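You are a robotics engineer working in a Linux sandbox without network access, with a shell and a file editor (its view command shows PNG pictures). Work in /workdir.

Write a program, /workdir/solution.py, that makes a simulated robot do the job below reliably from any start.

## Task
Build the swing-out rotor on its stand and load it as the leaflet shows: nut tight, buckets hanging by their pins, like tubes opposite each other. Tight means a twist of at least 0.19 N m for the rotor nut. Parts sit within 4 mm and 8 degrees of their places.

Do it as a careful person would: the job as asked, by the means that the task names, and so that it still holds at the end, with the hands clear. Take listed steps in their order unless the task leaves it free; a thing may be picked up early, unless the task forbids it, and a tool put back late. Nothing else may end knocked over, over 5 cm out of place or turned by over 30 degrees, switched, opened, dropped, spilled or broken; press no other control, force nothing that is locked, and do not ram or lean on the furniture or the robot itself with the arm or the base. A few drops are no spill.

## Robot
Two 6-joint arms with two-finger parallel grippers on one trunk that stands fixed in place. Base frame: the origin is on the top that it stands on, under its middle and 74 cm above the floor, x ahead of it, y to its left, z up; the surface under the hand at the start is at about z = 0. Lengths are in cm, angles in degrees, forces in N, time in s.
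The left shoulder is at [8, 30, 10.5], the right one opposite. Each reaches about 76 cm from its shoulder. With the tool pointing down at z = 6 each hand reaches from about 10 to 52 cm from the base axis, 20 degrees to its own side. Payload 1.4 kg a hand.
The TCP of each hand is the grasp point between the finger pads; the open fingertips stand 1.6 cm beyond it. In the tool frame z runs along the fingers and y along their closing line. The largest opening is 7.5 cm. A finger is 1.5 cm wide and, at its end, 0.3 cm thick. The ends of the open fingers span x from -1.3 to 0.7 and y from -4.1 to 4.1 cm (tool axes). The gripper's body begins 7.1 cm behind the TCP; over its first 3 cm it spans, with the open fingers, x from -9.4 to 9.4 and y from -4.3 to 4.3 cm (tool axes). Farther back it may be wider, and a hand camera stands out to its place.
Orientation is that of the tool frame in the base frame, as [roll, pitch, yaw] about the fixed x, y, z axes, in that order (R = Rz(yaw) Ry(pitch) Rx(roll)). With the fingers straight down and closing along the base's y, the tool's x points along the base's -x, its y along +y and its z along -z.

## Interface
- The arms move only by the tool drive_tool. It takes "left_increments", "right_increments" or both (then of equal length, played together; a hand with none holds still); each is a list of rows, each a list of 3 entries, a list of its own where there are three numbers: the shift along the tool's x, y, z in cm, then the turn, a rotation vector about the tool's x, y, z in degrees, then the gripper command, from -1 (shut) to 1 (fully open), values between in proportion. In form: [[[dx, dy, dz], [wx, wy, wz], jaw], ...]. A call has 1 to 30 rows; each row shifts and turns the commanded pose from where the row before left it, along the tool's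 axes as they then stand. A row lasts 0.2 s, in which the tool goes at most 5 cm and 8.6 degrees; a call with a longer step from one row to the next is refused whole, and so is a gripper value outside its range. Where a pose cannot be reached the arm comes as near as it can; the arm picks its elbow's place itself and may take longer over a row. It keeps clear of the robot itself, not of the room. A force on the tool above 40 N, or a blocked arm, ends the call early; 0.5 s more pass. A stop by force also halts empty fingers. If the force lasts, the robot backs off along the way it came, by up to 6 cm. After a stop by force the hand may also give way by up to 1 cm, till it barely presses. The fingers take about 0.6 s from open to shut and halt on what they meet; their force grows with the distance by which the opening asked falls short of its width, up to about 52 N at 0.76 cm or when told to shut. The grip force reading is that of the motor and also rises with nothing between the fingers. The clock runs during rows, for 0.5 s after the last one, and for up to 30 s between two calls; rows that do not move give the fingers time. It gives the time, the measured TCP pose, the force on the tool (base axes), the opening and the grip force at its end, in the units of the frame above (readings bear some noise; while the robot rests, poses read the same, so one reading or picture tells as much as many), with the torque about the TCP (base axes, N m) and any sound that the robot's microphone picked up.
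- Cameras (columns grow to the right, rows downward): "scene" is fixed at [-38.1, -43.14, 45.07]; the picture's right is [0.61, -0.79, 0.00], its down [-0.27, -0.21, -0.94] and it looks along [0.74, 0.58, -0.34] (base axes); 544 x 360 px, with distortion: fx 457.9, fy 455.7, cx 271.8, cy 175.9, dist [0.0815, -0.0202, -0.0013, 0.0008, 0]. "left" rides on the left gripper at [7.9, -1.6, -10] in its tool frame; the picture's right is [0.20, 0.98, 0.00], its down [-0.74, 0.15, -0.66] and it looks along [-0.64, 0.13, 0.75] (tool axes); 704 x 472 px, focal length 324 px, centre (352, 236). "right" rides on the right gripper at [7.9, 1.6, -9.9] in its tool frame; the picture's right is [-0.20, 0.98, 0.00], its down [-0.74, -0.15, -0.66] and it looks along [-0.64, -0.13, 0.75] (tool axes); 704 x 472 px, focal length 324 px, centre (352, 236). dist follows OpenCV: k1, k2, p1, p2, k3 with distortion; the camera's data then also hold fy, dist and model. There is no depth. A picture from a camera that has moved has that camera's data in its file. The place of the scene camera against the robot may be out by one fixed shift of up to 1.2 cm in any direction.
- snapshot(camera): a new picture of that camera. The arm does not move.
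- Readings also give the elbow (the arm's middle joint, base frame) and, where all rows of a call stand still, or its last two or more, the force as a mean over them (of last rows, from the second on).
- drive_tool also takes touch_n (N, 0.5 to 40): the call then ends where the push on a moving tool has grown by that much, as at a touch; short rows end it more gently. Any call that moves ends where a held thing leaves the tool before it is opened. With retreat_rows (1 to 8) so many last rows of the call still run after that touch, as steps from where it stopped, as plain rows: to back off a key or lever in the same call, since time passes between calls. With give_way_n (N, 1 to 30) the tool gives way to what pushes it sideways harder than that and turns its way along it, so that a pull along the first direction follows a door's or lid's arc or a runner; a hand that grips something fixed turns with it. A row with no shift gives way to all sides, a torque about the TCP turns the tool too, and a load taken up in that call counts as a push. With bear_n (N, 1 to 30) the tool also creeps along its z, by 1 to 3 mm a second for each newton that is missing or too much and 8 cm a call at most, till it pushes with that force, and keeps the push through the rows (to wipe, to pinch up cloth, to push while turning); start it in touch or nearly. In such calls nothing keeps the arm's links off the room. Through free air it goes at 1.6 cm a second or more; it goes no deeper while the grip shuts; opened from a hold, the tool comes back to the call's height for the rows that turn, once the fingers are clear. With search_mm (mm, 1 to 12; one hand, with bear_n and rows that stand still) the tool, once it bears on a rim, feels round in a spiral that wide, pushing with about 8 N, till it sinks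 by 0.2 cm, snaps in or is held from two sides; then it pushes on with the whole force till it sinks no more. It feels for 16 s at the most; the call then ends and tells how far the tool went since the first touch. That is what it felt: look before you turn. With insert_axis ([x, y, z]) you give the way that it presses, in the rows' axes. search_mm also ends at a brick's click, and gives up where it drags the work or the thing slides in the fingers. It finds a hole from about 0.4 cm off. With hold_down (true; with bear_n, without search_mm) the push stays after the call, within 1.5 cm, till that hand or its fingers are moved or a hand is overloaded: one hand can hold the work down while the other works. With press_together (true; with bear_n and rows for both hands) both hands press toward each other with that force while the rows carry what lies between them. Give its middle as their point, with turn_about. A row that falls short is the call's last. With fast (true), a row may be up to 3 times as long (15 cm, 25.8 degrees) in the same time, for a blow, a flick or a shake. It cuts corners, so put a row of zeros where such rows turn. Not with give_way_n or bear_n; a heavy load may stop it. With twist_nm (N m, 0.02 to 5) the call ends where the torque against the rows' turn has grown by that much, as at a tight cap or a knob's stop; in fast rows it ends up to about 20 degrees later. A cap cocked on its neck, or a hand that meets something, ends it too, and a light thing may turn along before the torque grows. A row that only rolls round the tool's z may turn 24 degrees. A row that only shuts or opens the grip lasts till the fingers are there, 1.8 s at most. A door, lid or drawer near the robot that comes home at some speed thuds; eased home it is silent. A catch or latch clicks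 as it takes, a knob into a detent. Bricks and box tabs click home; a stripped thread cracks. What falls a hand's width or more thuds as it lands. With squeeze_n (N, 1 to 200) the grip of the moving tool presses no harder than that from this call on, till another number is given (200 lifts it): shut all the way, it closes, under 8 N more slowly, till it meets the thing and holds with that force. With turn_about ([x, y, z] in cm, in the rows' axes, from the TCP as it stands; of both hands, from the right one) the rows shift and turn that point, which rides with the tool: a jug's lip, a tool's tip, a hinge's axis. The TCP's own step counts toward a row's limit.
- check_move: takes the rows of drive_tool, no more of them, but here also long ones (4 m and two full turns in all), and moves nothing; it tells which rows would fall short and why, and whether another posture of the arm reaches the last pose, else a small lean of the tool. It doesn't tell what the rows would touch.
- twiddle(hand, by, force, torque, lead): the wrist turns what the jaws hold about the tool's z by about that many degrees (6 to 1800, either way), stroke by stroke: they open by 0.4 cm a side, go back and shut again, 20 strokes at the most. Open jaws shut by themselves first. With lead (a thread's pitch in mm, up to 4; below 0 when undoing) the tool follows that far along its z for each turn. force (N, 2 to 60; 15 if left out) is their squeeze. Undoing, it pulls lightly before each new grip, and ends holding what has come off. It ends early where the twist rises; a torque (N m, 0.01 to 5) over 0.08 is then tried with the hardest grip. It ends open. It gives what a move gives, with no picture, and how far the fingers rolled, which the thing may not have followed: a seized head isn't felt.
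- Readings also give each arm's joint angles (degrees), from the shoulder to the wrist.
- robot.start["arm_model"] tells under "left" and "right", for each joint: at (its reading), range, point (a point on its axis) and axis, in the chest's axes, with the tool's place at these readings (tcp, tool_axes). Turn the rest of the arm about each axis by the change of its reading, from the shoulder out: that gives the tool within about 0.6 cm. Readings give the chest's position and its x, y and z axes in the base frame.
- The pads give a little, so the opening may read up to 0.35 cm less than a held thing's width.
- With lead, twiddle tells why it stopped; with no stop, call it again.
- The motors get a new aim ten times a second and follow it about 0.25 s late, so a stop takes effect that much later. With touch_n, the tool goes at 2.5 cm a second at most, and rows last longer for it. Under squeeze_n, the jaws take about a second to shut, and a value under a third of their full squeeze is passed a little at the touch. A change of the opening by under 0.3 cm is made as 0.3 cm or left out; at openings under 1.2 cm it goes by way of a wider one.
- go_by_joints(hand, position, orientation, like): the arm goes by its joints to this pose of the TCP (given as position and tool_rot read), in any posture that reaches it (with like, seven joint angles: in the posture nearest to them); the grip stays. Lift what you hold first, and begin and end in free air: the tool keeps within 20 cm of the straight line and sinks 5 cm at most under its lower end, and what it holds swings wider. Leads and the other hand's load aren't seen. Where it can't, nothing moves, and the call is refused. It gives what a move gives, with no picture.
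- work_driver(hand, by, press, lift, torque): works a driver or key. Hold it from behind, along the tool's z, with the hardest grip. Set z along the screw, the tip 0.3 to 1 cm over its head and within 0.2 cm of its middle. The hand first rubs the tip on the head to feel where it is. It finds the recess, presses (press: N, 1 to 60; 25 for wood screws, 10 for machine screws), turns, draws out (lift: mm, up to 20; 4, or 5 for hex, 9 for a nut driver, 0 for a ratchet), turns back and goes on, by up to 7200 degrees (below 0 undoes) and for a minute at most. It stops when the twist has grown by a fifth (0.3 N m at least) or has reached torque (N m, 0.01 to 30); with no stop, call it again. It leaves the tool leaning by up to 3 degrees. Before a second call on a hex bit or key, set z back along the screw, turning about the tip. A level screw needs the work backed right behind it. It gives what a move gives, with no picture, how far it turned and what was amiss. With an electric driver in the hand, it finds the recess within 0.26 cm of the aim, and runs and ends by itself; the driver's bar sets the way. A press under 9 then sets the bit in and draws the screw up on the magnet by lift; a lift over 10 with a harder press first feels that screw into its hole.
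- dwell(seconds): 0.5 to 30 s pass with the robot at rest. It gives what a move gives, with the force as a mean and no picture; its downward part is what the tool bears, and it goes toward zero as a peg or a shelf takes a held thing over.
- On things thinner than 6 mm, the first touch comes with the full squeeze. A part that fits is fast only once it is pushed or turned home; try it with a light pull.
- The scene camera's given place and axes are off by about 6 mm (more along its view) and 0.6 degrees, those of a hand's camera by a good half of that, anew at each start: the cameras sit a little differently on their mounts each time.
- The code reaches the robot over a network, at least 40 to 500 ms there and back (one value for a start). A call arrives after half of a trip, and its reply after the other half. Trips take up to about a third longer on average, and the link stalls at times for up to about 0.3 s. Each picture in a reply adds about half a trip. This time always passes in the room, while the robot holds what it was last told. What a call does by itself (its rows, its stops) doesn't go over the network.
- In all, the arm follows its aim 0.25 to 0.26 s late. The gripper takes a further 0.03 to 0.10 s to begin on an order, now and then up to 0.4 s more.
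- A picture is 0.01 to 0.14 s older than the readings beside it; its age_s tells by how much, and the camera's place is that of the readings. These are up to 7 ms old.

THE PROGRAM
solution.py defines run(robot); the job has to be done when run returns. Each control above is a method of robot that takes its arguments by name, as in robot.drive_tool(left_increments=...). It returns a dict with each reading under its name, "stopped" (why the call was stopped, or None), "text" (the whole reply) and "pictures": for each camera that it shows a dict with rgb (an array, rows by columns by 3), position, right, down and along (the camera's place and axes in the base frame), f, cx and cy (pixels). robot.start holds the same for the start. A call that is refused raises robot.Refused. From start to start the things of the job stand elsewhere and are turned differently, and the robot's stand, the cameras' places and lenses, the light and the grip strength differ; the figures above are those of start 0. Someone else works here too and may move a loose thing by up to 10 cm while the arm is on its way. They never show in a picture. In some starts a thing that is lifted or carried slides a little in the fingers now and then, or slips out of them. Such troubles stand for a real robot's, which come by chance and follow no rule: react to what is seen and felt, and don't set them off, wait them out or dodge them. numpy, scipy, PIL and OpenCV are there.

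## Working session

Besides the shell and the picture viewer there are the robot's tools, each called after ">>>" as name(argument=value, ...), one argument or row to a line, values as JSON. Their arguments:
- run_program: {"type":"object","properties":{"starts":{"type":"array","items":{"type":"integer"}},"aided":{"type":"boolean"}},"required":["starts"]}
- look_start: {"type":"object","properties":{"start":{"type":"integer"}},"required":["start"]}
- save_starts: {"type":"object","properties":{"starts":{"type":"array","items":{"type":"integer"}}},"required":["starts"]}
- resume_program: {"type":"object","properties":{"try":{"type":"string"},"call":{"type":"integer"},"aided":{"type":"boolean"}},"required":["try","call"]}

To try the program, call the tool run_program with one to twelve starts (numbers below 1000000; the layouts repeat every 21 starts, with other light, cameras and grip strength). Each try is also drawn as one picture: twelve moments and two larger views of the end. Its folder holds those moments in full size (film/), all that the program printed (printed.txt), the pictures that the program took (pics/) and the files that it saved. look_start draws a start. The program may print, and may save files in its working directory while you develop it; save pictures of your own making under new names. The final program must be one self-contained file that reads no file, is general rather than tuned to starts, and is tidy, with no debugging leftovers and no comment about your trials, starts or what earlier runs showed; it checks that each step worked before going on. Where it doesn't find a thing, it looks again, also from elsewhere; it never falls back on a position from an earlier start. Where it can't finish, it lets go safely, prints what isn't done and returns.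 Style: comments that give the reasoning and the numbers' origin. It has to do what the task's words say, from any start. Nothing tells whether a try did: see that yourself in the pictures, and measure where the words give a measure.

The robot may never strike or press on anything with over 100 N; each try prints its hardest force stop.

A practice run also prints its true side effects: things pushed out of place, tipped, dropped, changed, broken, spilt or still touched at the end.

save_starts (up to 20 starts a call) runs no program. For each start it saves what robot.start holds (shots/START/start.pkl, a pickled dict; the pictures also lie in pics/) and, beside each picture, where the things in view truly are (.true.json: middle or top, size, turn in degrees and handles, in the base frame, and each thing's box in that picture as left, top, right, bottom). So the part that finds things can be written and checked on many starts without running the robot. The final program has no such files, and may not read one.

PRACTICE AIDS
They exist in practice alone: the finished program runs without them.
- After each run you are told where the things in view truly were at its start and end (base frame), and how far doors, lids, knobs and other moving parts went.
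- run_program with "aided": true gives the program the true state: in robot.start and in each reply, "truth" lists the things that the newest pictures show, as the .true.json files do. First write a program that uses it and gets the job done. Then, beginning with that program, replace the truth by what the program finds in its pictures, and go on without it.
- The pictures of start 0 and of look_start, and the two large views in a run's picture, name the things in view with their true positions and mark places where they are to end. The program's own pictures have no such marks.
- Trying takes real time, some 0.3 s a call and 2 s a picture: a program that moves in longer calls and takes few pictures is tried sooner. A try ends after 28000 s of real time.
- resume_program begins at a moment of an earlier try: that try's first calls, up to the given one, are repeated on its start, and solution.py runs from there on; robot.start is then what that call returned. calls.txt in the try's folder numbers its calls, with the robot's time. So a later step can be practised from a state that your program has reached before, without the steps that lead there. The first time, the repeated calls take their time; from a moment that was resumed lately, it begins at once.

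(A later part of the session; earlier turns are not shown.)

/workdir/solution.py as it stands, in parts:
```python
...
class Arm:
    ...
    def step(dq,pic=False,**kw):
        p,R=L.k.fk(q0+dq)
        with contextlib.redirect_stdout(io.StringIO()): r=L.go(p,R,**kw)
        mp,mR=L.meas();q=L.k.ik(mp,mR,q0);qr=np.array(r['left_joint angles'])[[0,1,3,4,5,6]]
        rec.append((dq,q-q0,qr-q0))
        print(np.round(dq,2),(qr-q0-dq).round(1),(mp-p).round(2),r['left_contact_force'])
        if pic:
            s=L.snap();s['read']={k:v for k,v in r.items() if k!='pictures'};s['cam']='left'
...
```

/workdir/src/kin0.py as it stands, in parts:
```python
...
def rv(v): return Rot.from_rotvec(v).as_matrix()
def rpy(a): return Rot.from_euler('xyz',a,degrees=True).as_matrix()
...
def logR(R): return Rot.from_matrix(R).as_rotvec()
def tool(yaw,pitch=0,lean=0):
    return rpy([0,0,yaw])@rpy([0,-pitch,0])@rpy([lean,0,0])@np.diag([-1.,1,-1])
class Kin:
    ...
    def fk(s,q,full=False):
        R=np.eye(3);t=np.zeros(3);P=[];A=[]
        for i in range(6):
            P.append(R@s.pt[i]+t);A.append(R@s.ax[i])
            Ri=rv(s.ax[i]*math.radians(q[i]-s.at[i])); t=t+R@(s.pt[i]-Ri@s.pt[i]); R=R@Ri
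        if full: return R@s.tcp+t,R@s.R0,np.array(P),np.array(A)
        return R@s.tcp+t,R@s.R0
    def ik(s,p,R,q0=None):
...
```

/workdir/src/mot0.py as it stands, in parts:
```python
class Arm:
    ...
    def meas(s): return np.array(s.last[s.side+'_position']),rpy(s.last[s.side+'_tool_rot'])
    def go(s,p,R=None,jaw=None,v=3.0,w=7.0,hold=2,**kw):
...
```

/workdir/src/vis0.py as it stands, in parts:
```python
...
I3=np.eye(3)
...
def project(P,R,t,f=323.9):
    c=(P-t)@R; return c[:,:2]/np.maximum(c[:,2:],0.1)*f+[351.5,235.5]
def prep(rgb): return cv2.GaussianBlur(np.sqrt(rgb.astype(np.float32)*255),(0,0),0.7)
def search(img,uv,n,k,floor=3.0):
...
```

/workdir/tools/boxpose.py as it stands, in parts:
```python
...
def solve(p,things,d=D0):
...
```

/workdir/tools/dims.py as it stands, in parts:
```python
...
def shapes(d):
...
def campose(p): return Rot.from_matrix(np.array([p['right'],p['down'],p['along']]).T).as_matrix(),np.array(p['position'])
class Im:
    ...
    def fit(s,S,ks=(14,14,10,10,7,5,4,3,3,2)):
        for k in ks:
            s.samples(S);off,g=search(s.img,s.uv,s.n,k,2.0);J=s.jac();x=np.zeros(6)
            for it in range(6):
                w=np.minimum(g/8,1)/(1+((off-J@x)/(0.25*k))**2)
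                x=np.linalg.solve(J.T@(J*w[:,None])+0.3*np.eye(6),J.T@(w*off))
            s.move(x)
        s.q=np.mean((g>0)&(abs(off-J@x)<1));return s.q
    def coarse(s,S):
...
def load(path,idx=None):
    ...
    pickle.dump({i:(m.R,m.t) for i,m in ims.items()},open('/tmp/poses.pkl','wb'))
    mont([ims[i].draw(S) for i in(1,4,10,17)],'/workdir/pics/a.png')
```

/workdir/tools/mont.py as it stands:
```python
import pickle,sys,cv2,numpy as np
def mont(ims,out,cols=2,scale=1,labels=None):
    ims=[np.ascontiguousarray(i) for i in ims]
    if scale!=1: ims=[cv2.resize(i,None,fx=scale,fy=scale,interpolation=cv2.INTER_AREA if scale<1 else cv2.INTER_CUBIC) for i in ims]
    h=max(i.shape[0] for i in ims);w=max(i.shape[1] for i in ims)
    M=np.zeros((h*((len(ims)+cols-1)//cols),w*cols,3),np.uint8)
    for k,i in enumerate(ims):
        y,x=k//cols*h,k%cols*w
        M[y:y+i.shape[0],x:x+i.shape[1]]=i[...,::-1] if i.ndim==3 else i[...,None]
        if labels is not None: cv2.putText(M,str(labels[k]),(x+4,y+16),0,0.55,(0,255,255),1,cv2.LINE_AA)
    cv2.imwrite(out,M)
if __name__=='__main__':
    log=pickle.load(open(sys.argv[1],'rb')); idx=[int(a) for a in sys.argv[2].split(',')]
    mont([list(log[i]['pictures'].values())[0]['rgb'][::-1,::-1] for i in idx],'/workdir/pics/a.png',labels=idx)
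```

```bash
cd /workdir; cat runs/005_start9/printed.txt | cut -c1-150 | head -28
```

```text
left t 1.6 cmd [36.  29.5 16. ] err [ 0.06 -0.01  0.05] [-0.2  0.5 -0.1] fk [ 0.03 -0.   -0.01] q [ 0.8  7.7 87.4 75.4 89.9  0.8] F [1.2, 0.3, 1.5] []
left t 3.5 cmd [36. 19. 19.] err [-0.44  0.05 -0.8 ] [0.4 2.  0.4] fk [ 0.01 -0.01  0.02] q [20.2  3.6 87.4 70.9 89.9  0.6] F [-0.3, 0.6, -2.1] []
left t 4.7 cmd [37.  18.5 17. ] err [-0.1  -0.05  0.59] [-0.5 -0.6  0.3] fk [-0.02 -0.02  0.01] q [20.4  4.  88.8 66.5 89.9  0.7] F [0.7, 0.3, 1.5] []
[ 0. -0.  0. -0.  0.  0.] [ 0.  -0.6 -0.6  0.5 -0.2  0.4] [-0.1  -0.05  0.59] [0.4, -0.1, 1.9]
[ 0.4 -0.4  0.4 -0.4  0.4  0.4] [-0.2 -0.2 -0.2  0.3 -0.3 -0. ] [-0.06  0.05  0.18] [-2.5, 0.9, -1.6]
[ 0.8 -0.8  0.8 -0.8  0.8  0.8] [-0.3  0.2 -0.6  0.5 -0.4 -0.3] [0.01 0.06 0.16] [2.6, 0.0, 2.1]
[ 1.2 -1.2  1.2 -1.2  1.2  1.2] [-0.2  0.6 -0.9  0.9 -0.4 -0.2] [0.01 0.02 0.1 ] [1.5, 1.2, 1.8]
[ 1.6 -1.6  1.6 -1.6  1.6  1.6] [-0.3  0.7 -0.5  0.7 -0.1 -0.2] [ 0.03  0.12 -0.13] [2.9, 0.4, 2.1]
[ 2. -2.  2. -2.  2.  2.] [-0.2  0.5 -0.3  0.4 -0.3 -0.5] [ 0.03  0.08 -0.13] [3.2, -1.0, 2.2]
[ 2.4 -2.4  2.4 -2.4  2.4  2.4] [-0.5  0.9 -0.7  0.8 -0.7 -0.8] [ 0.04  0.15 -0.2 ] [1.9, 0.5, 0.8]
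[ 2. -2.  2. -2.  2.  2.] [-0.1  0.5 -0.3  0.4 -0.3 -0.4] [-0.03  0.03 -0.15] [3.2, -1.0, 0.8]
[ 1.6 -1.6  1.6 -1.6  1.6  1.6] [ 0.1  0.2  0.1  0.   0.1 -0.1] [-0.04 -0.05 -0.13] [-2.7, 1.8, -3.6]
[ 1.2 -1.2  1.2 -1.2  1.2  1.2] [ 0.2 -0.2  0.5 -0.2  0.1  0.3] [-0.14 -0.09 -0.12] [-2.1, 0.8, -2.1]
[ 0.8 -0.8  0.8 -0.8  0.8  0.8] [ 0.3 -0.6  0.9 -0.7  0.5  0.5] [-0.12 -0.03 -0.07] [-0.4, 0.1, -0.4]
[ 0.4 -0.4  0.4 -0.4  0.4  0.4] [ 0.5 -0.6  0.8 -0.6  0.8  0.6] [-0.15 -0.1  -0.03] [-3.2, 0.7, -1.6]
[ 0. -0.  0. -0.  0.  0.] [ 0.4 -0.4  0.5 -0.4  0.6  0.4] [-0.09 -0.08 -0.03] [-0.2, -0.9, 0.5]
[-0.4  0.4 -0.4  0.4 -0.4 -0.4] [ 0.3 -0.4  0.7 -0.2  0.6  0.5] [-0.21 -0.02 -0.12] [0.4, -0.9, 0.3]
[-0.8  0.8 -0.8  0.8 -0.8 -0.8] [ 0.3 -0.7  1.1 -0.6  0.5  0.5] [-0.21 -0.01 -0.08] [-3.2, -0.2, -0.7]
[-1.2  1.2 -1.2  1.2 -1.2 -1.2] [ 0.1 -0.3  0.6 -0.2  0.3  0.3] [-0.13  0.01 -0.11] [-2.2, -0.8, -0.7]
[-1.6  1.6 -1.6  1.6 -1.6 -1.6] [ 0.3 -0.7  0.9 -0.6  0.6  0.5] [-0.17  0.    0.  ] [-3.1, 0.6, -2.8]
[-1.2  1.2 -1.2  1.2 -1.2 -1.2] [-0.1 -0.3  0.5 -0.2  0.2  0.1] [-0.11  0.11 -0.09] [-2.9, 1.1, -2.1]
[-0.8  0.8 -0.8  0.8 -0.8 -0.8] [-0.4  0.1  0.1  0.2 -0.2 -0.3] [-0.04  0.22 -0.11] [2.6, -0.8, 2.9]
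[-0.4  0.4 -0.4  0.4 -0.4 -0.4] [-0.4  0.5 -0.3  0.5 -0.4 -0.5] [-0.01  0.14 -0.16] [0.5, 0.4, 0.8]
[ 0. -0.  0. -0.  0.  0.] [-0.2  0.7 -0.5  0.6 -0.1 -0.3] [ 0.03  0.1  -0.15] [3.5, -0.4, 1.9]
[ 0.4 -0.4  0.4 -0.4  0.4  0.4] [-0.1  0.5 -0.2  0.2 -0.1 -0. ] [ 0.03  0.01 -0.19] [3.9, -0.9, 3.3]
[ 0.55 -0.92 -1.84 -1.93  1.25  1.65] [-0.4  0.6  0.8  0.6 -0.4 -0.6] [-0.33  0.29 -0.84] [-3.1, 0.7, -3.5]
[ 0.43  0.92  0.17  1.74  1.26 -1.99] [-0.1 -0.6 -0.2 -0.4 -0.2  0.2] [ 0.16 -0.06  0.46] [-1.8, 0.4, 0.2]
[ 1.43 -1.87  0.92 -1.3   1.45  0.17] [-0.6  0.7 -0.2  0.4 -0.4 -0.6] [ 0.07  0.29 -0.28] [5.1, -0.8, 3.6]
```

```bash
cd /workdir; cat > /tmp/t2.py <<'E'
import sys;sys.path.append('/workdir/tools')
from dims import *
ims=load('/workdir/runs/005_start9/log.pkl');S=shapes(D)
st=pickle.load(open('/workdir/shots/9/start.pkl','rb'));k=Kin(st,'left')
np.set_printoptions(suppress=True,linewidth=200)
ims[0].coarse(S);dR=ims[0].R@ims[0].R0.T;dt=ims[0].t-ims[0].t0;out=[]
for i,m in ims.items():
    m.R=dR@m.R0;m.t=m.t0+dt;m.fit(S,(8,6,4,3,2,2,2))
    tcp=np.array(m.read['left_position']);d=m.R@m.R0.T
    q=np.array(m.read['left_joint angles'])[[0,1,3,4,5,6]]
    p0,R0,P,A=k.fk(q,True);J=np.vstack([np.cross(A,p0-P).T,A.T])
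    e=np.r_[m.t+d@(tcp-m.t0)-tcp,logR(d)]
    out.append(np.r_[e[:3],np.degrees(e[3:]),np.degrees(np.linalg.solve(J,e))])
out=np.array(out);print((out-out.mean(0)).round(2));print(out.std(0).round(2))
E
python3 /tmp/t2.py
cat > /tmp/main.py <<'E'
def run(robot):
    L=Arm(robot,'left',[])
    L.go([36,29.5,16],tool(0,10));L.go([36,19,19],tool(-20,20));L.go([37,18.5,17],tool(-20,20))
    p0,R0=L.p,L.R;q0=L.k.ik(p0,R0)
    rng=np.random.default_rng(0)
    def path(poses):
        rows=[]
        for p,R in poses:
            rows.append([(L.R.T@(p-L.p)).tolist(),np.degrees(logR(L.R.T@R)).tolist(),1.0]);L.p,L.R=p,R
        L.last=robot.drive_tool(left_increments=rows)
    sg=np.array([.5,-1,1,-1,.8,.8])
    for name,amps in (('plain',[0]),('a',[2,-1.7,1.4,-1.1,.8,-.5,0]),('b',[2,2,-1.4,-1.4,1,1,-.6,-.6,0]),('c',[3,-2.7,2.4,-2.1,1.8,-1.5,1.2,-.9,.6,0]),('d',[1.5,-1.5,1.3,-1.3,1.1,-1.1,.9,-.9,.7,-.7,0]),('e',[-1.5,-1.5,-1,-.5,0])):
        E=[];Q=[]
        for i in range(10):
            p=p0+rng.uniform(-.4,.4,3);q=L.k.ik(p,R0,q0)
            path([(p,R0)]+[L.k.fk(q+a*sg) for a in amps])
            mp,mR=L.meas();E.append(np.r_[mp-p,np.degrees(logR(mR@R0.T))]);Q.append(L.k.ik(mp,mR,q)-q)
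        print(name,'mean',np.mean(E,0).round(2),'sd',np.std(E,0).round(2),'qmean',np.mean(Q,0).round(2),'qsd',np.std(Q,0).round(2))
E
cat src/kin0.py src/mot0.py /tmp/main.py > solution.py
```

```text
[[ 0.    0.09  0.01 -0.08 -0.06  0.2  -0.18 -0.1   0.08 -0.05 -0.07  0.01]
 [ 0.04  0.06 -0.01  0.03 -0.    0.16 -0.13  0.06 -0.05  0.02  0.01 -0.01]
 [ 0.01  0.06 -0.03  0.04  0.04  0.14 -0.1   0.04  0.03 -0.    0.01  0.01]
 [ 0.02  0.08 -0.03  0.03 -0.03  0.17 -0.13 -0.02  0.1  -0.07  0.01 -0.03]
 [-0.04 -0.02 -0.02  0.04 -0.08  0.04  0.08 -0.09  0.17 -0.11  0.07  0.04]
 [-0.03 -0.09  0.01  0.11 -0.05 -0.04  0.23  0.02 -0.03  0.01  0.14  0.09]
 [-0.04 -0.09 -0.    0.07 -0.04 -0.07  0.2  -0.01  0.01 -0.01  0.1   0.08]
 [-0.02 -0.07  0.02  0.04 -0.02 -0.1   0.16  0.01 -0.07  0.05  0.07  0.06]
 [-0.01 -0.05  0.    0.02 -0.02 -0.12  0.1  -0.02 -0.01  0.    0.04  0.01]
 [ 0.02  0.05 -0.    0.04  0.04  0.05 -0.08  0.05 -0.07  0.07  0.03 -0.  ]
 [ 0.04  0.06 -0.02 -0.    0.09  0.1  -0.14  0.11 -0.08  0.06 -0.03 -0.01]
 [-0.02  0.04 -0.04  0.11  0.01  0.18 -0.06 -0.03  0.13 -0.07  0.04 -0.02]
 [ 0.03  0.07 -0.02  0.08 -0.01  0.18 -0.11  0.01  0.06 -0.05  0.05 -0.02]
 [ 0.06  0.11  0.04 -0.12  0.06  0.03 -0.23  0.05 -0.15  0.09 -0.12 -0.08]
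 [ 0.01 -0.09  0.06 -0.06 -0.04 -0.19  0.15  0.01 -0.14  0.07  0.01  0.05]
 [-0.04 -0.11  0.05 -0.14  0.12 -0.2   0.11 -0.03 -0.04  0.05 -0.19 -0.02]
 [ 0.03  0.09 -0.06  0.17  0.04  0.22 -0.11  0.09 -0.01  0.01  0.12  0.01]
 [ 0.05  0.07  0.03 -0.01  0.1   0.09 -0.19  0.13 -0.22  0.16 -0.08 -0.07]
 [ 0.01 -0.03  0.   -0.09 -0.11 -0.21  0.08 -0.03 -0.03 -0.03 -0.   -0.03]
 [ 0.   -0.02  0.02 -0.13  0.1  -0.27  0.01  0.01 -0.05  0.06 -0.12 -0.09]
 [-0.04 -0.09 -0.   -0.12  0.12 -0.14  0.04 -0.04  0.08 -0.03 -0.19 -0.04]
 [-0.03 -0.06 -0.01 -0.01 -0.08 -0.23  0.14 -0.08  0.09 -0.06  0.03 -0.04]
 [-0.05 -0.07  0.01 -0.   -0.18  0.03  0.15 -0.15  0.18 -0.17  0.07  0.09]]
[0.03 0.07 0.03 0.08 0.08 0.15 0.14 0.07 0.1  0.07 0.09 0.05]
```

>>> run_program(
  starts=[9],
)

```text
start 9: the program ran to its end; ended at 142 s after 63 calls; force stops 0; side effects: none; picture: runs/006_start9/film.png
truly, at the start (base frame, cm): rotor stand middle [39.9, 17.5, 6.3], turned -77.0 degrees; collar middle [22.6, 19.7, 0.6], turned 104.0 degrees; rotor middle [30.5, 35.0, 1.3], turned -90.0 degrees; thick washer middle [29.3, 5.5, 0.4], turned -5.0 degrees; tube sleeve middle [10.4, 2.3, 4.3], turned 121.0 degrees; yellow tube middle [39.3, 4.0, 6.6], turned -96.0 degrees; swing bucket middle [25.2, 53.6, 4.0], turned -63.0 degrees; red tube middle [37.9, -9.1, 6.6], turned -96.0 degrees; swing bucket middle [46.6, 43.1, 4.0], turned -81.0 degrees; tube sleeve middle [14.0, 12.6, 4.3], turned 169.0 degrees; yellow tube middle [38.8, -0.3, 6.6], turned -96.0 degrees; swing bucket middle [44.8, 31.3, 4.0], turned 2.0 degrees; tube sleeve middle [40.5, -20.3, 4.3], turned 80.0 degrees; red tube middle [38.4, -4.7, 6.6], turned -96.0 degrees; rotor nut middle [24.7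, -10.6, 0.9], turned -55.0 degrees; leaflet middle [63.6, 13.4, 13.3], turned -93.0 degrees
truly, at the end (base frame, cm): rotor stand middle [39.9, 17.5, 6.3], turned -77.0 degrees; collar middle [22.6, 19.7, 0.6], turned 104.0 degrees; rotor middle [30.5, 35.0, 1.3], turned -90.0 degrees; thick washer middle [29.3, 5.5, 0.4], turned -5.0 degrees; tube sleeve middle [10.4, 2.3, 4.3], turned 121.0 degrees; yellow tube middle [39.3, 4.0, 6.6], turned -96.0 degrees; swing bucket middle [25.2, 53.6, 4.0], turned -63.0 degrees; red tube middle [37.9, -9.1, 6.6], turned -96.0 degrees; swing bucket middle [46.6, 43.1, 4.0], turned -81.0 degrees; tube sleeve middle [14.0, 12.6, 4.3], turned 169.0 degrees; yellow tube middle [38.8, -0.3, 6.6], turned -96.0 degrees; swing bucket middle [44.8, 31.3, 4.0], turned 2.0 degrees; tube sleeve middle [40.5, -20.3, 4.3], turned 80.0 degrees; red tube middle [38.4, -4.7, 6.6], turned -96.0 degrees; rotor nut middle [24.7, -10.6, 0.9], turned -55.0 degrees; tube holder middle [38.6, -2.5, 3.5], turned -96.0 degrees
left t 1.6 cmd [36.  29.5 16. ] err [0.   0.04 0.01] [-0.1  0.6 -0.1] fk [-0.03 -0.01 -0.01] q [ 0.8  7.6 87.6 75.5 90.   0.7] F [1.8, 0.5, 1.8] []
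left t 3.5 cmd [36. 19. 19.] err [-0.47  0.07 -0.82] [0.3 1.9 0.4] fk [ 0.02  0.01 -0.  ] q [20.1  3.5 87.6 70.8 89.8  0.6] F [-0.1, 0.4, -1.9] []
left t 4.7 cmd [37.  18.5 17. ] err [-0.05  0.01  0.6 ] [-0.7 -0.6  0.3] fk [-0.04 -0.    0.01] q [20.2  3.9 88.9 66.4 89.8  0.7] F [0.6, 0.2, 1.5] []
plain mean [-0.08 -0.04 -0.02 -0.25  0.19  0.02] sd [0.17 0.11 0.27 0.12 0.27 0.16] qmean [-0.04 -0.05  0.1   0.04 -0.29  0.08] qsd [0.21 0.52 0.41 0.39 0.11 0.31]
a mean [-0.1  -0.02 -0.07  0.05  0.35 -0.07] sd [0.05 0.04 0.03 0.07 0.07 0.09] qmean [ 0.06  0.1  -0.    0.24 -0.07  0.02] qsd [0.06 0.09 0.12 0.11 0.07 0.11]
b mean [-0.13  0.05 -0.06  0.06  0.31  0.01] sd [0.05 0.04 0.05 0.11 0.05 0.13] qmean [-0.04 -0.03  0.11  0.23 -0.05 -0.01] qsd [0.06 0.13 0.16 0.08 0.12 0.09]
c mean [ 0.01  0.   -0.12  0.01  0.2  -0.07] sd [0.06 0.04 0.06 0.09 0.16 0.12] qmean [-0.05  0.17  0.05 -0.03 -0.09 -0.09] qsd [0.07 0.13 0.18 0.12 0.09 0.1 ]
d mean [-0.02  0.06 -0.12 -0.04  0.33 -0.02] sd [0.04 0.04 0.04 0.1  0.11 0.1 ] qmean [-0.17  0.16  0.06  0.08 -0.21 -0.13] qsd [0.05 0.11 0.15 0.14 0.11 0.1 ]
e mean [ 0.12  0.03 -0.2  -0.04  0.62 -0.24] sd [0.05 0.05 0.04 0.08 0.1  0.12] qmean [-0.28  0.71 -0.4   0.26 -0.42 -0.4 ] qsd [0.09 0.13 0.17 0.12 0.07 0.12]
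```

```bash
cd /workdir; cat > tools/fing.py <<'E'
import sys;sys.path.append('/workdir/tools')
from dims import *
np.set_printoptions(suppress=True,linewidth=200,precision=3)
log=pickle.load(open('/workdir/runs/004_start9/log.pkl','rb'))
V=[]
def mount(d,p,s):
    R=rpy(d[s+'_tool_rot']);Rc,t=campose(p);return R.T@Rc,R.T@(t-d[s+'_position'])
for st in range(20):
    d=pickle.load(open(f'/workdir/shots/{st}/start.pkl','rb'))
    for s in('left','right'): V.append(dict(key=(st,s),side=s,gap=7.5,rgb=d['pictures'][s]['rgb'],m=mount(d,d['pictures'][s],s)))
M={}
for s in('left','right'):
    M[s]=(Rot.from_matrix([v['m'][0] for v in V if v['side']==s]).mean().as_matrix(),np.median([v['m'][1] for v in V if v['side']==s],0))
    print(s,M[s][1],np.degrees(logR(M[s][0])))
for i in(12,13,14,6,22,24): V.append(dict(key=(9,log[i]['cam']),side=log[i]['cam'],gap=log[i]['read'][log[i]['cam']+'_finger_gap'],rgb=list(log[i]['pictures'].values())[0]['rgb']))
def back(u,v,y):
    R,t=M['left'];d=R@[(703-u-351.5)/323.9,(471-v-235.5)/323.9,1];return t+d*(y-t[1])/d[1]
def tri(a,b,dy):
    R,t=M['left'];A=[];B=[]
    for (u,v),o in((a,np.array([0,dy,0])),(b,0)):
        d=R@[(703-u-351.5)/323.9,(471-v-235.5)/323.9,1];d/=np.linalg.norm(d);N=I3-np.outer(d,d);A.append(N);B.append(N@(t-o))
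    return np.linalg.lstsq(np.vstack(A),np.concatenate(B),rcond=None)[0]
if __name__=='__main__':
    for n,a,b in(('shoulder in',(533,127),(364,109)),('shoulder out',(627,137),(449,116)),('knee2',(609,165),(443,146)),('knee1',(481,259),(369,241)),('tip',(447,298),(353,281))): print(n,tri(a,b,-3.75))
    for n,a,b in(('L knee1',(235,222),(334,237)),('L knee2',(160,140),(281,151)),('L tip',(265,266),(350,281))): print(n,tri(a,b,3.75))
    for uv in((271,265),(277,248),(287,100),(264,266),(190,88)): print(uv,back(*uv,3.75))
E
python3 tools/fing.py
```

```text
left [ 7.906 -1.621 -9.933] [-34.357 -27.96   74.694]
right [  7.959   1.729 -10.02 ] [-29.508 -36.26   96.822]
shoulder in [ 0.802 -0.446 -6.161]
shoulder out [ 0.681 -2.398 -6.114]
knee2 [ 0.725 -2.423 -5.385]
knee1 [ 0.732 -0.75  -1.364]
tip [ 0.81  -0.21   1.204]
L knee1 [ 0.726  0.501 -1.265]
L knee2 [ 0.799  1.863 -4.627]
L tip [ 0.648 -0.052  1.476]
(271, 265) [0.129 3.75  2.118]
(277, 248) [-0.742  3.75   1.939]
(287, 100) [-4.571  3.75  -3.37 ]
(264, 266) [0.642 3.75  1.496]
(190, 88) [ 1.084  3.75  -6.397]
```

```bash
cd /workdir; cat > /tmp/t.py <<'E'
import sys;sys.path.append('/workdir/tools')
from fing import *
# chain: far inner edge -> tip -> outer near edge
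C=np.array([[-3.6,0,-2.3],[-0.6,0,1.2],[0.15,0,1.6],[0.7,0.1,1.55],[0.72,0.62,-1.3],[0.72,2.1,-5.0]])
free=[(0,0),(1,0),(1,2),(2,0),(2,2),(3,0),(3,1),(3,2),(4,0),(4,1),(4,2),(5,0),(5,1)]
N=[14,4,3,14,14]
def pts(C,gap):
    P=[];T=[]
    for sg in(1,-1):
        c=C.copy();c[:,1]=sg*(c[:,1]+gap/2)
        for a,b,n in zip(c,c[1:],N): P.append(a+np.outer(np.linspace(.12,.88,n),b-a));T.append(np.tile(b-a,(n,1)))
    return np.vstack(P),np.vstack(T)
X={v['key']:np.zeros(6) for v in V};keys=list(X)
for v in V:v['img']=prep(v['rgb'])
def proj(P,v,x):
    R,t=M[v['side']];return project(P,rv(np.radians(x[3:]))@R,t+x[:3])
C0=C.copy()
for k in(22,16,12,8,6,4,3,3,2,2,2):
    n=len(free)+6*len(keys);H=np.zeros((n,n));b=np.zeros(n);rs=[]
    for i,f in enumerate(free):H[i,i]+=1/.3**2;b[i]-=(C[f]-C0[f])/.3**2
    for j,q in enumerate(keys):
        s=slice(len(free)+6*j,len(free)+6*j+6);W=1/np.array([.2]*3+[.3]*3)**2;H[s,s]+=np.diag(W);b[s]-=W*X[q]
    for v in V:
        x=X[v['key']];P,T=pts(C,v['gap']);uv=proj(P,v,x);d=proj(P+.01*T,v,x)-uv;d/=np.linalg.norm(d,axis=1)[:,None];nn=np.c_[-d[:,1],d[:,0]]
        off,g=search(v['img'],uv,nn,k,10);J=np.zeros((len(P),n));j=len(free)+6*keys.index(v['key'])
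        for i,f in enumerate(free):
            c=C.copy();c[f]+=1e-3;J[:,i]=((proj(pts(c,v['gap'])[0],v,x)-uv)*nn).sum(1)/1e-3
        for i in range(6): J[:,j+i]=((proj(P,v,x+np.eye(6)[i]*1e-3)-uv)*nn).sum(1)/1e-3
        w=(g>0)/(1+(off/(.35*k))**2)*2;H+=J.T@(J*w[:,None]);b+=J.T@(w*off);rs.append(np.where(g>0,off,np.nan));v['uv']=uv
    dx=np.linalg.solve(H,b)
    for i,f in enumerate(free):C[f]+=dx[i]
    for j,q in enumerate(keys):X[q]+=dx[len(free)+6*j:][:6]
    print(k,np.nanmedian(abs(np.array(rs))),np.isnan(rs).mean())
print(C);A=np.array(list(X.values()));print(A[::2].mean(0),A[1::2].mean(0),A.std(0));print(X[9,'left'],X[9,'right'])
ims=[]
for v in (V[0],V[3],V[41],V[42]):
    im=cv2.resize(v['rgb'],None,fx=2,fy=2,interpolation=cv2.INTER_CUBIC)
    for u in v['uv']:cv2.circle(im,(int(u[0]*2+1),int(u[1]*2+1)),1,(255,0,255),-1)
    ims.append(im[::-1,::-1][280:640,380:1080])
mont(ims,'/workdir/pics/a.png')
E
python3 /tmp/t.py
```

```text
left [ 7.906 -1.621 -9.933] [-34.357 -27.96   74.694]
right [  7.959   1.729 -10.02 ] [-29.508 -36.26   96.822]
22 3.8871927 0.029724933451641525
16 0.51067674 0.018633540372670808
12 0.26537752 0.026175687666370896
8 0.1811091 0.03194321206743567
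6 0.15635298 0.0308340727595386
4 0.14155045 0.033052351375332745
3 0.13128056 0.034826974267968054
3 0.12773308 0.03460514640638864
2 0.1244868 0.03682342502218278
2 0.11910488 0.03682342502218278
2 0.118438646 0.03637976929902396
[[-3.377  0.    -2.3  ]
 [-0.724  0.     1.392]
 [ 0.498  0.     1.502]
 [ 0.65   0.233  1.431]
 [ 0.74   0.668 -1.405]
 [ 0.851  2.06  -5.   ]]
[ 0.051 -0.041 -0.066  0.192 -0.017 -0.035] [-0.064 -0.106  0.073 -0.16   0.015  0.017] [0.292 0.2   0.42  0.266 0.225 0.166]
[ 0.136  0.063 -0.235 -0.073 -0.273  0.017] [ 0.26   0.07  -0.284  0.033 -0.081 -0.398]
```

View /workdir/pics/a.png

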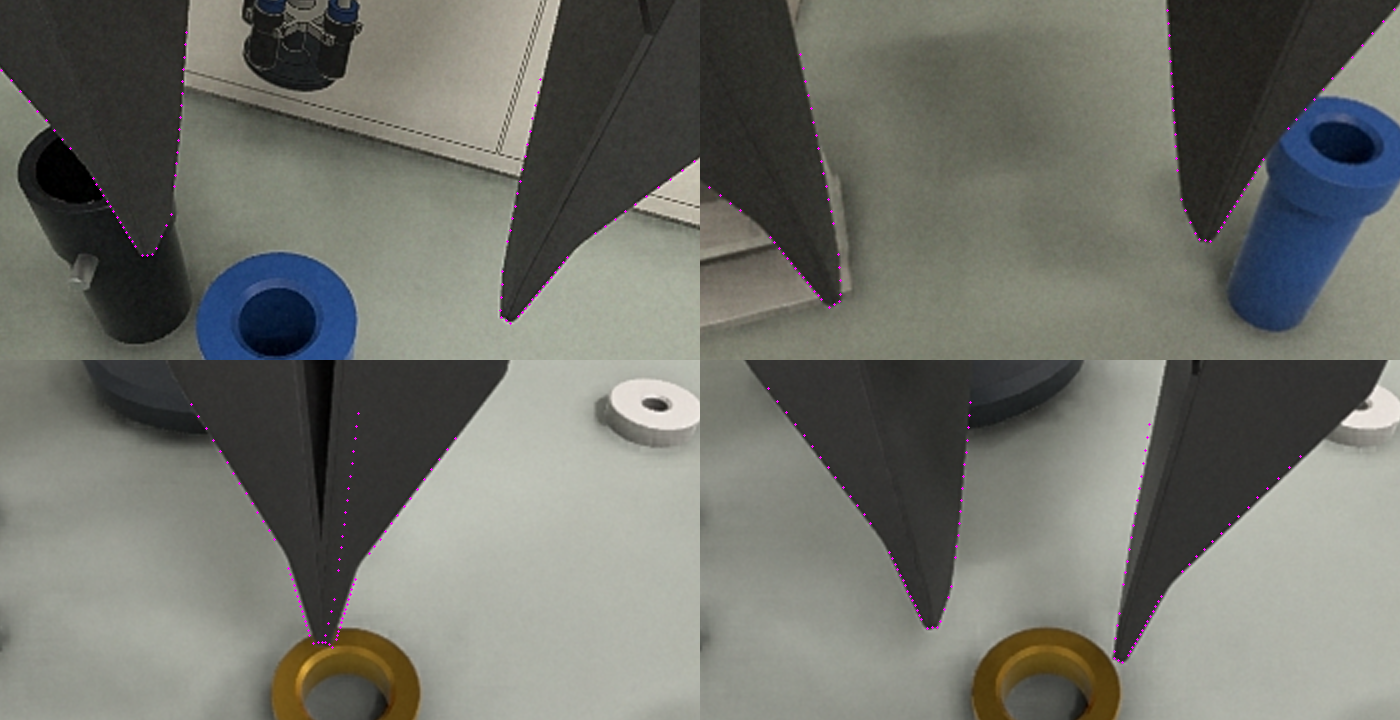

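```bash
cd /workdir; df -h . | tail -1; du -sh runs; mkdir -p old; mv src/mot0.py old/; cat > src/a_base.py <<'E'
"""Builds the swing-out rotor on its stand and loads it.

The leaflet's order: collar, rotor, washer, nut (tight), four buckets, four sleeves, four tubes
with like tubes opposite each other.

The arms' readings are some degrees off, and the fits are a fraction of a millimetre wide, so all
is measured by the hand cameras: models of the parts are fitted to the edges in each picture, and
one Kalman filter keeps the places of the parts together with the errors of both arms. A held part
and its seat are measured in the same picture, where most of what is left of those errors cancels.

Lengths are in cm and angles in degrees. A pose is a 4 x 4 matrix in the base frame; a part's own
frame has its origin in the middle of its underside.
"""
import itertools
import math

import cv2
import numpy as np
from scipy.spatial.transform import Rotation

EYE3 = np.eye(3)
EX, EY, EZ = EYE3
inv = np.linalg.inv


def norm(v):
    return np.linalg.norm(v, axis=-1)


def unit(v):
    return v / (norm(v)[..., None] + 1e-12)


def wrap(angle, period=360.0):
    return (angle + period / 2) % period - period / 2


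def rot(vector):
    """The matrix of a rotation vector."""
    return Rotation.from_rotvec(vector, degrees=True).as_matrix()


def rotvec(matrix):
    return Rotation.from_matrix(matrix[..., :3, :3]).as_rotvec(degrees=True)


def pose(place=(0, 0, 0), axes=EYE3):
    place, axes = np.asarray(place, float), np.asarray(axes, float)
    out = np.zeros(np.broadcast_shapes(place.shape[:-1], axes.shape[:-2]) + (4, 4))
    out[..., :3, :3], out[..., :3, 3], out[..., 3, 3] = axes, place, 1
    return out


def upright(place, yaw=0.0):
    return pose(place, rot(yaw * EZ))


def raised(frame, height):
    return pose(np.multiply.outer(height, EZ)) @ frame


def about(point, vector):
    """The motion that turns by a rotation vector about a point."""
    turn = rot(vector)
    return pose(point - turn @ point, turn)


def carry(frame, points):
    """Points given in a frame (or in each of several), in the frame's parent."""
    points = np.asarray(points, float)
    if frame.ndim == 2:
        return points @ frame[:3, :3].T + frame[:3, 3]
    return points @ frame[:, :3, :3].transpose(0, 2, 1) + frame[:, None, :3, 3]


def nudged(frame, step, pivot):
    """A pose shifted by step[:3] and turned by step[3:] about the pivot."""
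    return pose(step[:3]) @ about(pivot, step[3:]) @ frame


def step_between(old, new, pivot):
    """The step that nudged() needs to get from one pose to the other."""
    motion = new @ inv(old)
    return np.r_[carry(motion, pivot) - pivot, rotvec(motion)]


def lever(arm):
    """Turns a step about one point into the same step about a point that lies `arm` from it."""
    out = np.eye(6)
    out[:3, 3:] = np.cross(EYE3, arm).T * math.pi / 180
    return out


def yaw_of(frame):
    return math.degrees(math.atan2(frame[1, 0], frame[0, 0]))


def tilt_of(frame):
    return math.degrees(math.acos(np.clip(frame[2, 2], -1, 1)))


def heading(yaw):
    yaw = np.radians(yaw)
    return np.stack([np.cos(yaw), np.sin(yaw), 0 * yaw], -1)


def hand_axes(yaw, pitch):
    """Tool axes with a level closing line and the fingers `pitch` ahead of straight down."""
    yaw, pitch = np.broadcast_arrays(yaw, np.radians(pitch))
    ahead, sin, cos = heading(yaw), np.sin(pitch)[..., None], np.cos(pitch)[..., None]
    return np.stack([-cos * ahead - sin * EZ, heading(yaw + 90), sin * ahead - cos * EZ], -1)


def hand_angles(frame):
    """Yaw and pitch of a tool pose, as hand_axes() takes them."""
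    yaw = math.degrees(math.atan2(-frame[0, 1], frame[1, 1]))
    return yaw, math.degrees(math.atan2(frame[:3, 2] @ heading(yaw), -frame[2, 2]))


class Trouble(Exception):
    """A step did not work; it may be tried again."""


E
cat > src/e_kin.py <<'E'
class Linkage:
    """An arm's geometry, from the robot's own arm model."""

    def __init__(self, start, side):
        model = start["arm_model"][side]
        real = [0, 1, 3, 4, 5, 6]  # the third of the seven joints is a dummy
        point = np.array(model["point"])[real] + start["chest position"]
        axis = np.array(model["axis"])[real]
        reach = np.linalg.lstsq(np.c_[axis[4], -axis[5]], point[5] - point[4], rcond=None)[0][0]
        wrist = point[4] + reach * axis[4]  # where the last two axes meet
        tcp = np.array(model["tcp"]) + start["chest position"]
        tool_axes = np.array(model["tool_axes"])
        self.base = np.r_[point[0, :2], point[1, 2]]
        self.shoulder_out = norm(point[1] - self.base)
        self.upper, self.fore, self.neck = norm(np.diff([*point[1:4], wrist], axis=0))
        self.wrist_in_tool = tool_axes @ (wrist - tcp)
        self.zero = self.sign = 0
        self.zero, self.sign = np.zeros(6), np.ones(6)
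        angles, _, axes = self.solve(pose(tcp, tool_axes.T)[None])
        self.sign = np.sign((axes[0] * axis).sum(1))
        self.zero = np.array(model["at"])[real] - self.sign * angles[0]
        self.range = np.array(model["range"])[real]

    def solve(self, tools):
        """For each tool pose, elbow up: joint angles, a point on each joint's axis, the axes."""
        along = tools[:, :3, 2]
        wrist = carry(tools, [self.wrist_in_tool])[:, 0]
        swing = np.degrees(np.arctan2(*(wrist - self.base).T[1::-1]))
        out, side = heading(swing), heading(swing + 90)
        lean = (along * side).sum(1)
        neck = unit(along - lean[:, None] * side)
        shoulder, knuckle = self.base + self.shoulder_out * out, wrist - self.neck * neck
        span = norm(knuckle - shoulder)

        def from_vertical(v):
            return np.arctan2((v * out).sum(1), v[:, 2]) % (2 * math.pi)

        def corner(a, b, opposite):
            return np.arccos(np.clip((a * a + b * b - opposite * opposite) / (2 * a * b), -1, 1))

        lift = from_vertical(knuckle - shoulder) - corner(self.upper, span, self.fore)
        bend = math.pi - corner(self.upper, self.fore, span)
        elbow = shoulder + self.upper * (np.sin(lift)[:, None] * out + np.cos(lift)[:, None] * EZ)
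        cross = np.cross(neck, side)
        roll = np.arctan2((np.cross(-cross, tools[:, :3, 0]) * along).sum(1),
                          -(cross * tools[:, :3, 0]).sum(1))
        angles = np.degrees([np.radians(swing), lift, bend, from_vertical(neck) - lift - bend,
                             np.arcsin(np.clip(lean, -1, 1)), roll]).T
        points = np.stack([self.base + 0 * out, shoulder, elbow, knuckle, wrist, wrist], 1)
        axes = np.stack([EZ + 0 * out, side, side, side, cross, along], 1)
        return self.zero + self.sign * wrap(angles), points, axes

    def leeway(self, tools):
        """Degrees left to the nearest joint limit or to a straight elbow, and the joints' places."""
        angles, points, _ = self.solve(tools)
        left = np.minimum(angles - self.range[:, 0], self.range[:, 1] - angles).min(1)
        bend = self.sign[2] * (angles[:, 2] - self.zero[2])
        # Near a straight elbow 4 degrees of bend give as little room as 1 does elsewhere.
        return np.minimum(left, (bend - 12) / 4), points


E
cat > /tmp/t.py <<'E'
exec(open('/workdir/src/a_base.py').read());exec(open('/workdir/src/e_kin.py').read())
import pickle
log=pickle.load(open('/workdir/runs/004_start9/log.pkl','rb'));st=pickle.load(open('/workdir/shots/9/start.pkl','rb'))
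K={s:Linkage(st,s) for s in('left','right')}
print(vars(K['left']))
for e in log[::3]+log[-2:]:
    s=e['cam'];r=e['read'];T=pose(r[s+'_position'],Rotation.from_euler('xyz',r[s+'_tool_rot'],degrees=True).as_matrix())
    q,P,A=K[s].solve(T[None]);print(s,(q[0]-np.array(r[s+'_joint angles'])[[0,1,3,4,5,6]]).round(1),(P[0,2]-r[s+'_elbow']).round(1),np.round(hand_angles(T)))
E
python3 /tmp/t.py
```

```text
/dev/vda        252G  1.6G   80G   2% /
103M	runs
{'base': array([ 6.02, 30.  , 10.49]), 'shoulder_out': np.float64(2.000099997500125), 'upper': np.float64(26.40123671345719), 'fore': np.float64(25.222805157238167), 'neck': np.float64(7.402900990717923), 'wrist_in_tool': array([-4.39957495e+00,  4.15172797e-03, -1.66207060e+01]), 'zero': array([ 5.32375691e-03, -1.24531478e-03,  1.37610301e+01, -1.37624888e+01,
        9.00012448e+01,  7.68276870e-03]), 'sign': array([-1.,  1.,  1.,  1.,  1., -1.]), 'range': array([[-148.,  173.],
       [ -88.,  118.],
       [   2.,  175.],
       [ -88.,   88.],
       [   2.,  178.],
       [-118.,  118.]])}
left [ 0.  -0.1  0.1  0.   0.   0. ] [-0.1  0.  -0. ] [0. 1.]
left [ 0.1 -0.   0.   0.1  0.1  0.1] [ 0. -0.  0.] [ 1. 24.]
left [-0.  -0.   0.1 -0.1  0.   0. ] [-0.  -0.1 -0. ] [10. 35.]
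left [ 0.  -0.1 -0.  -0.   0.1  0.1] [-0.  -0.  -0.1] [-19.  39.]
left [ 0.  -0.   0.   0.  -0.1  0. ] [-0.   0.  -0.1] [-30.   1.]
left [ 0.   0.   0.  -0.1  0.   0. ] [0. 0. 0.] [-40.   0.]
right [-0.  -0.  -0.1 -0.  -0.1 -0. ] [0. 0. 0.] [39.  0.]
right [-0.  -0.1  0.  -0.  -0.  -0.1] [ 0.1  0.  -0. ] [ 0. 34.]
right [-0.1 -0.1  0.1 -0.  -0.   0. ] [-0. -0.  0.] [ 0. 39.]
right [ 0.1  0.  -0.1  0.1  0.1  0. ] [ 0. -0.  0.] [79. 55.]
right [ 0.1  0.  -0.1  0.1  0.1  0. ] [ 0. -0.  0.] [79. 55.]
```

```bash
cd /workdir; cat > /tmp/main.py <<'E'
import pickle
def run(robot):
    log=[]
    for side,near,far in(('left',(15,65,100,-35,-85),(-45,-12,22,55)),('right',(-15,35,85),(45,10,-22))):
        K=Linkage(robot.start,side)
        st={'aim':pose(robot.start[side+'_position'],Rotation.from_euler('xyz',robot.start[side+'_tool_rot'],degrees=True).as_matrix())}
        def par(T):
            d=T[:3,3]-K.base;az=math.degrees(math.atan2(d[1],d[0]));y,p=hand_angles(T);return np.array([az,math.hypot(*d[:2]),T[2,3],wrap(y-az),p])
        def go(*goals):
            rows=[]
            for g in goals:
                a=par(st['aim']);g=np.array(g,float);n=int(max(abs(g-a)/[6,3,3,6,5]))+1
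                for u in np.arange(1,n+1)/n:
                    v=a+(g-a)*u;T=pose(K.base*[1,1,0]+v[1]*heading(v[0])+v[2]*EZ,hand_axes(v[0]+v[3],v[4]));d=inv(st['aim'])@T
                    rows.append([d[:3,3].tolist(),rotvec(d).tolist(),1.0]);st['aim']=T
            for i in range(0,len(rows),30):
                r=robot.drive_tool(**{side+'_increments':rows[i:i+30]})
                if r['stopped']:print(side,goals,r['stopped'])
            return r
        def shot(g):
            r=go(g);s=robot.snapshot(camera=side);s['read']={k:v for k,v in r.items() if k!='pictures'};s['cam']=side;log.append(s)
        a=par(st['aim']);go([a[0],a[1],16,a[3],8],[a[0],24,19,0,12])
        for az in near: shot([az,20,17,0,5])
        go([az,22,22,0,18])
        for az in far: shot([az,28,25,0,25])
        go([50 if side=='left' else -50,22,24,0,22])
    pickle.dump((robot.start,log),open('log.pkl','wb'))
E
cat src/a_base.py src/e_kin.py /tmp/main.py > solution.py
```

```text
(no output)
```

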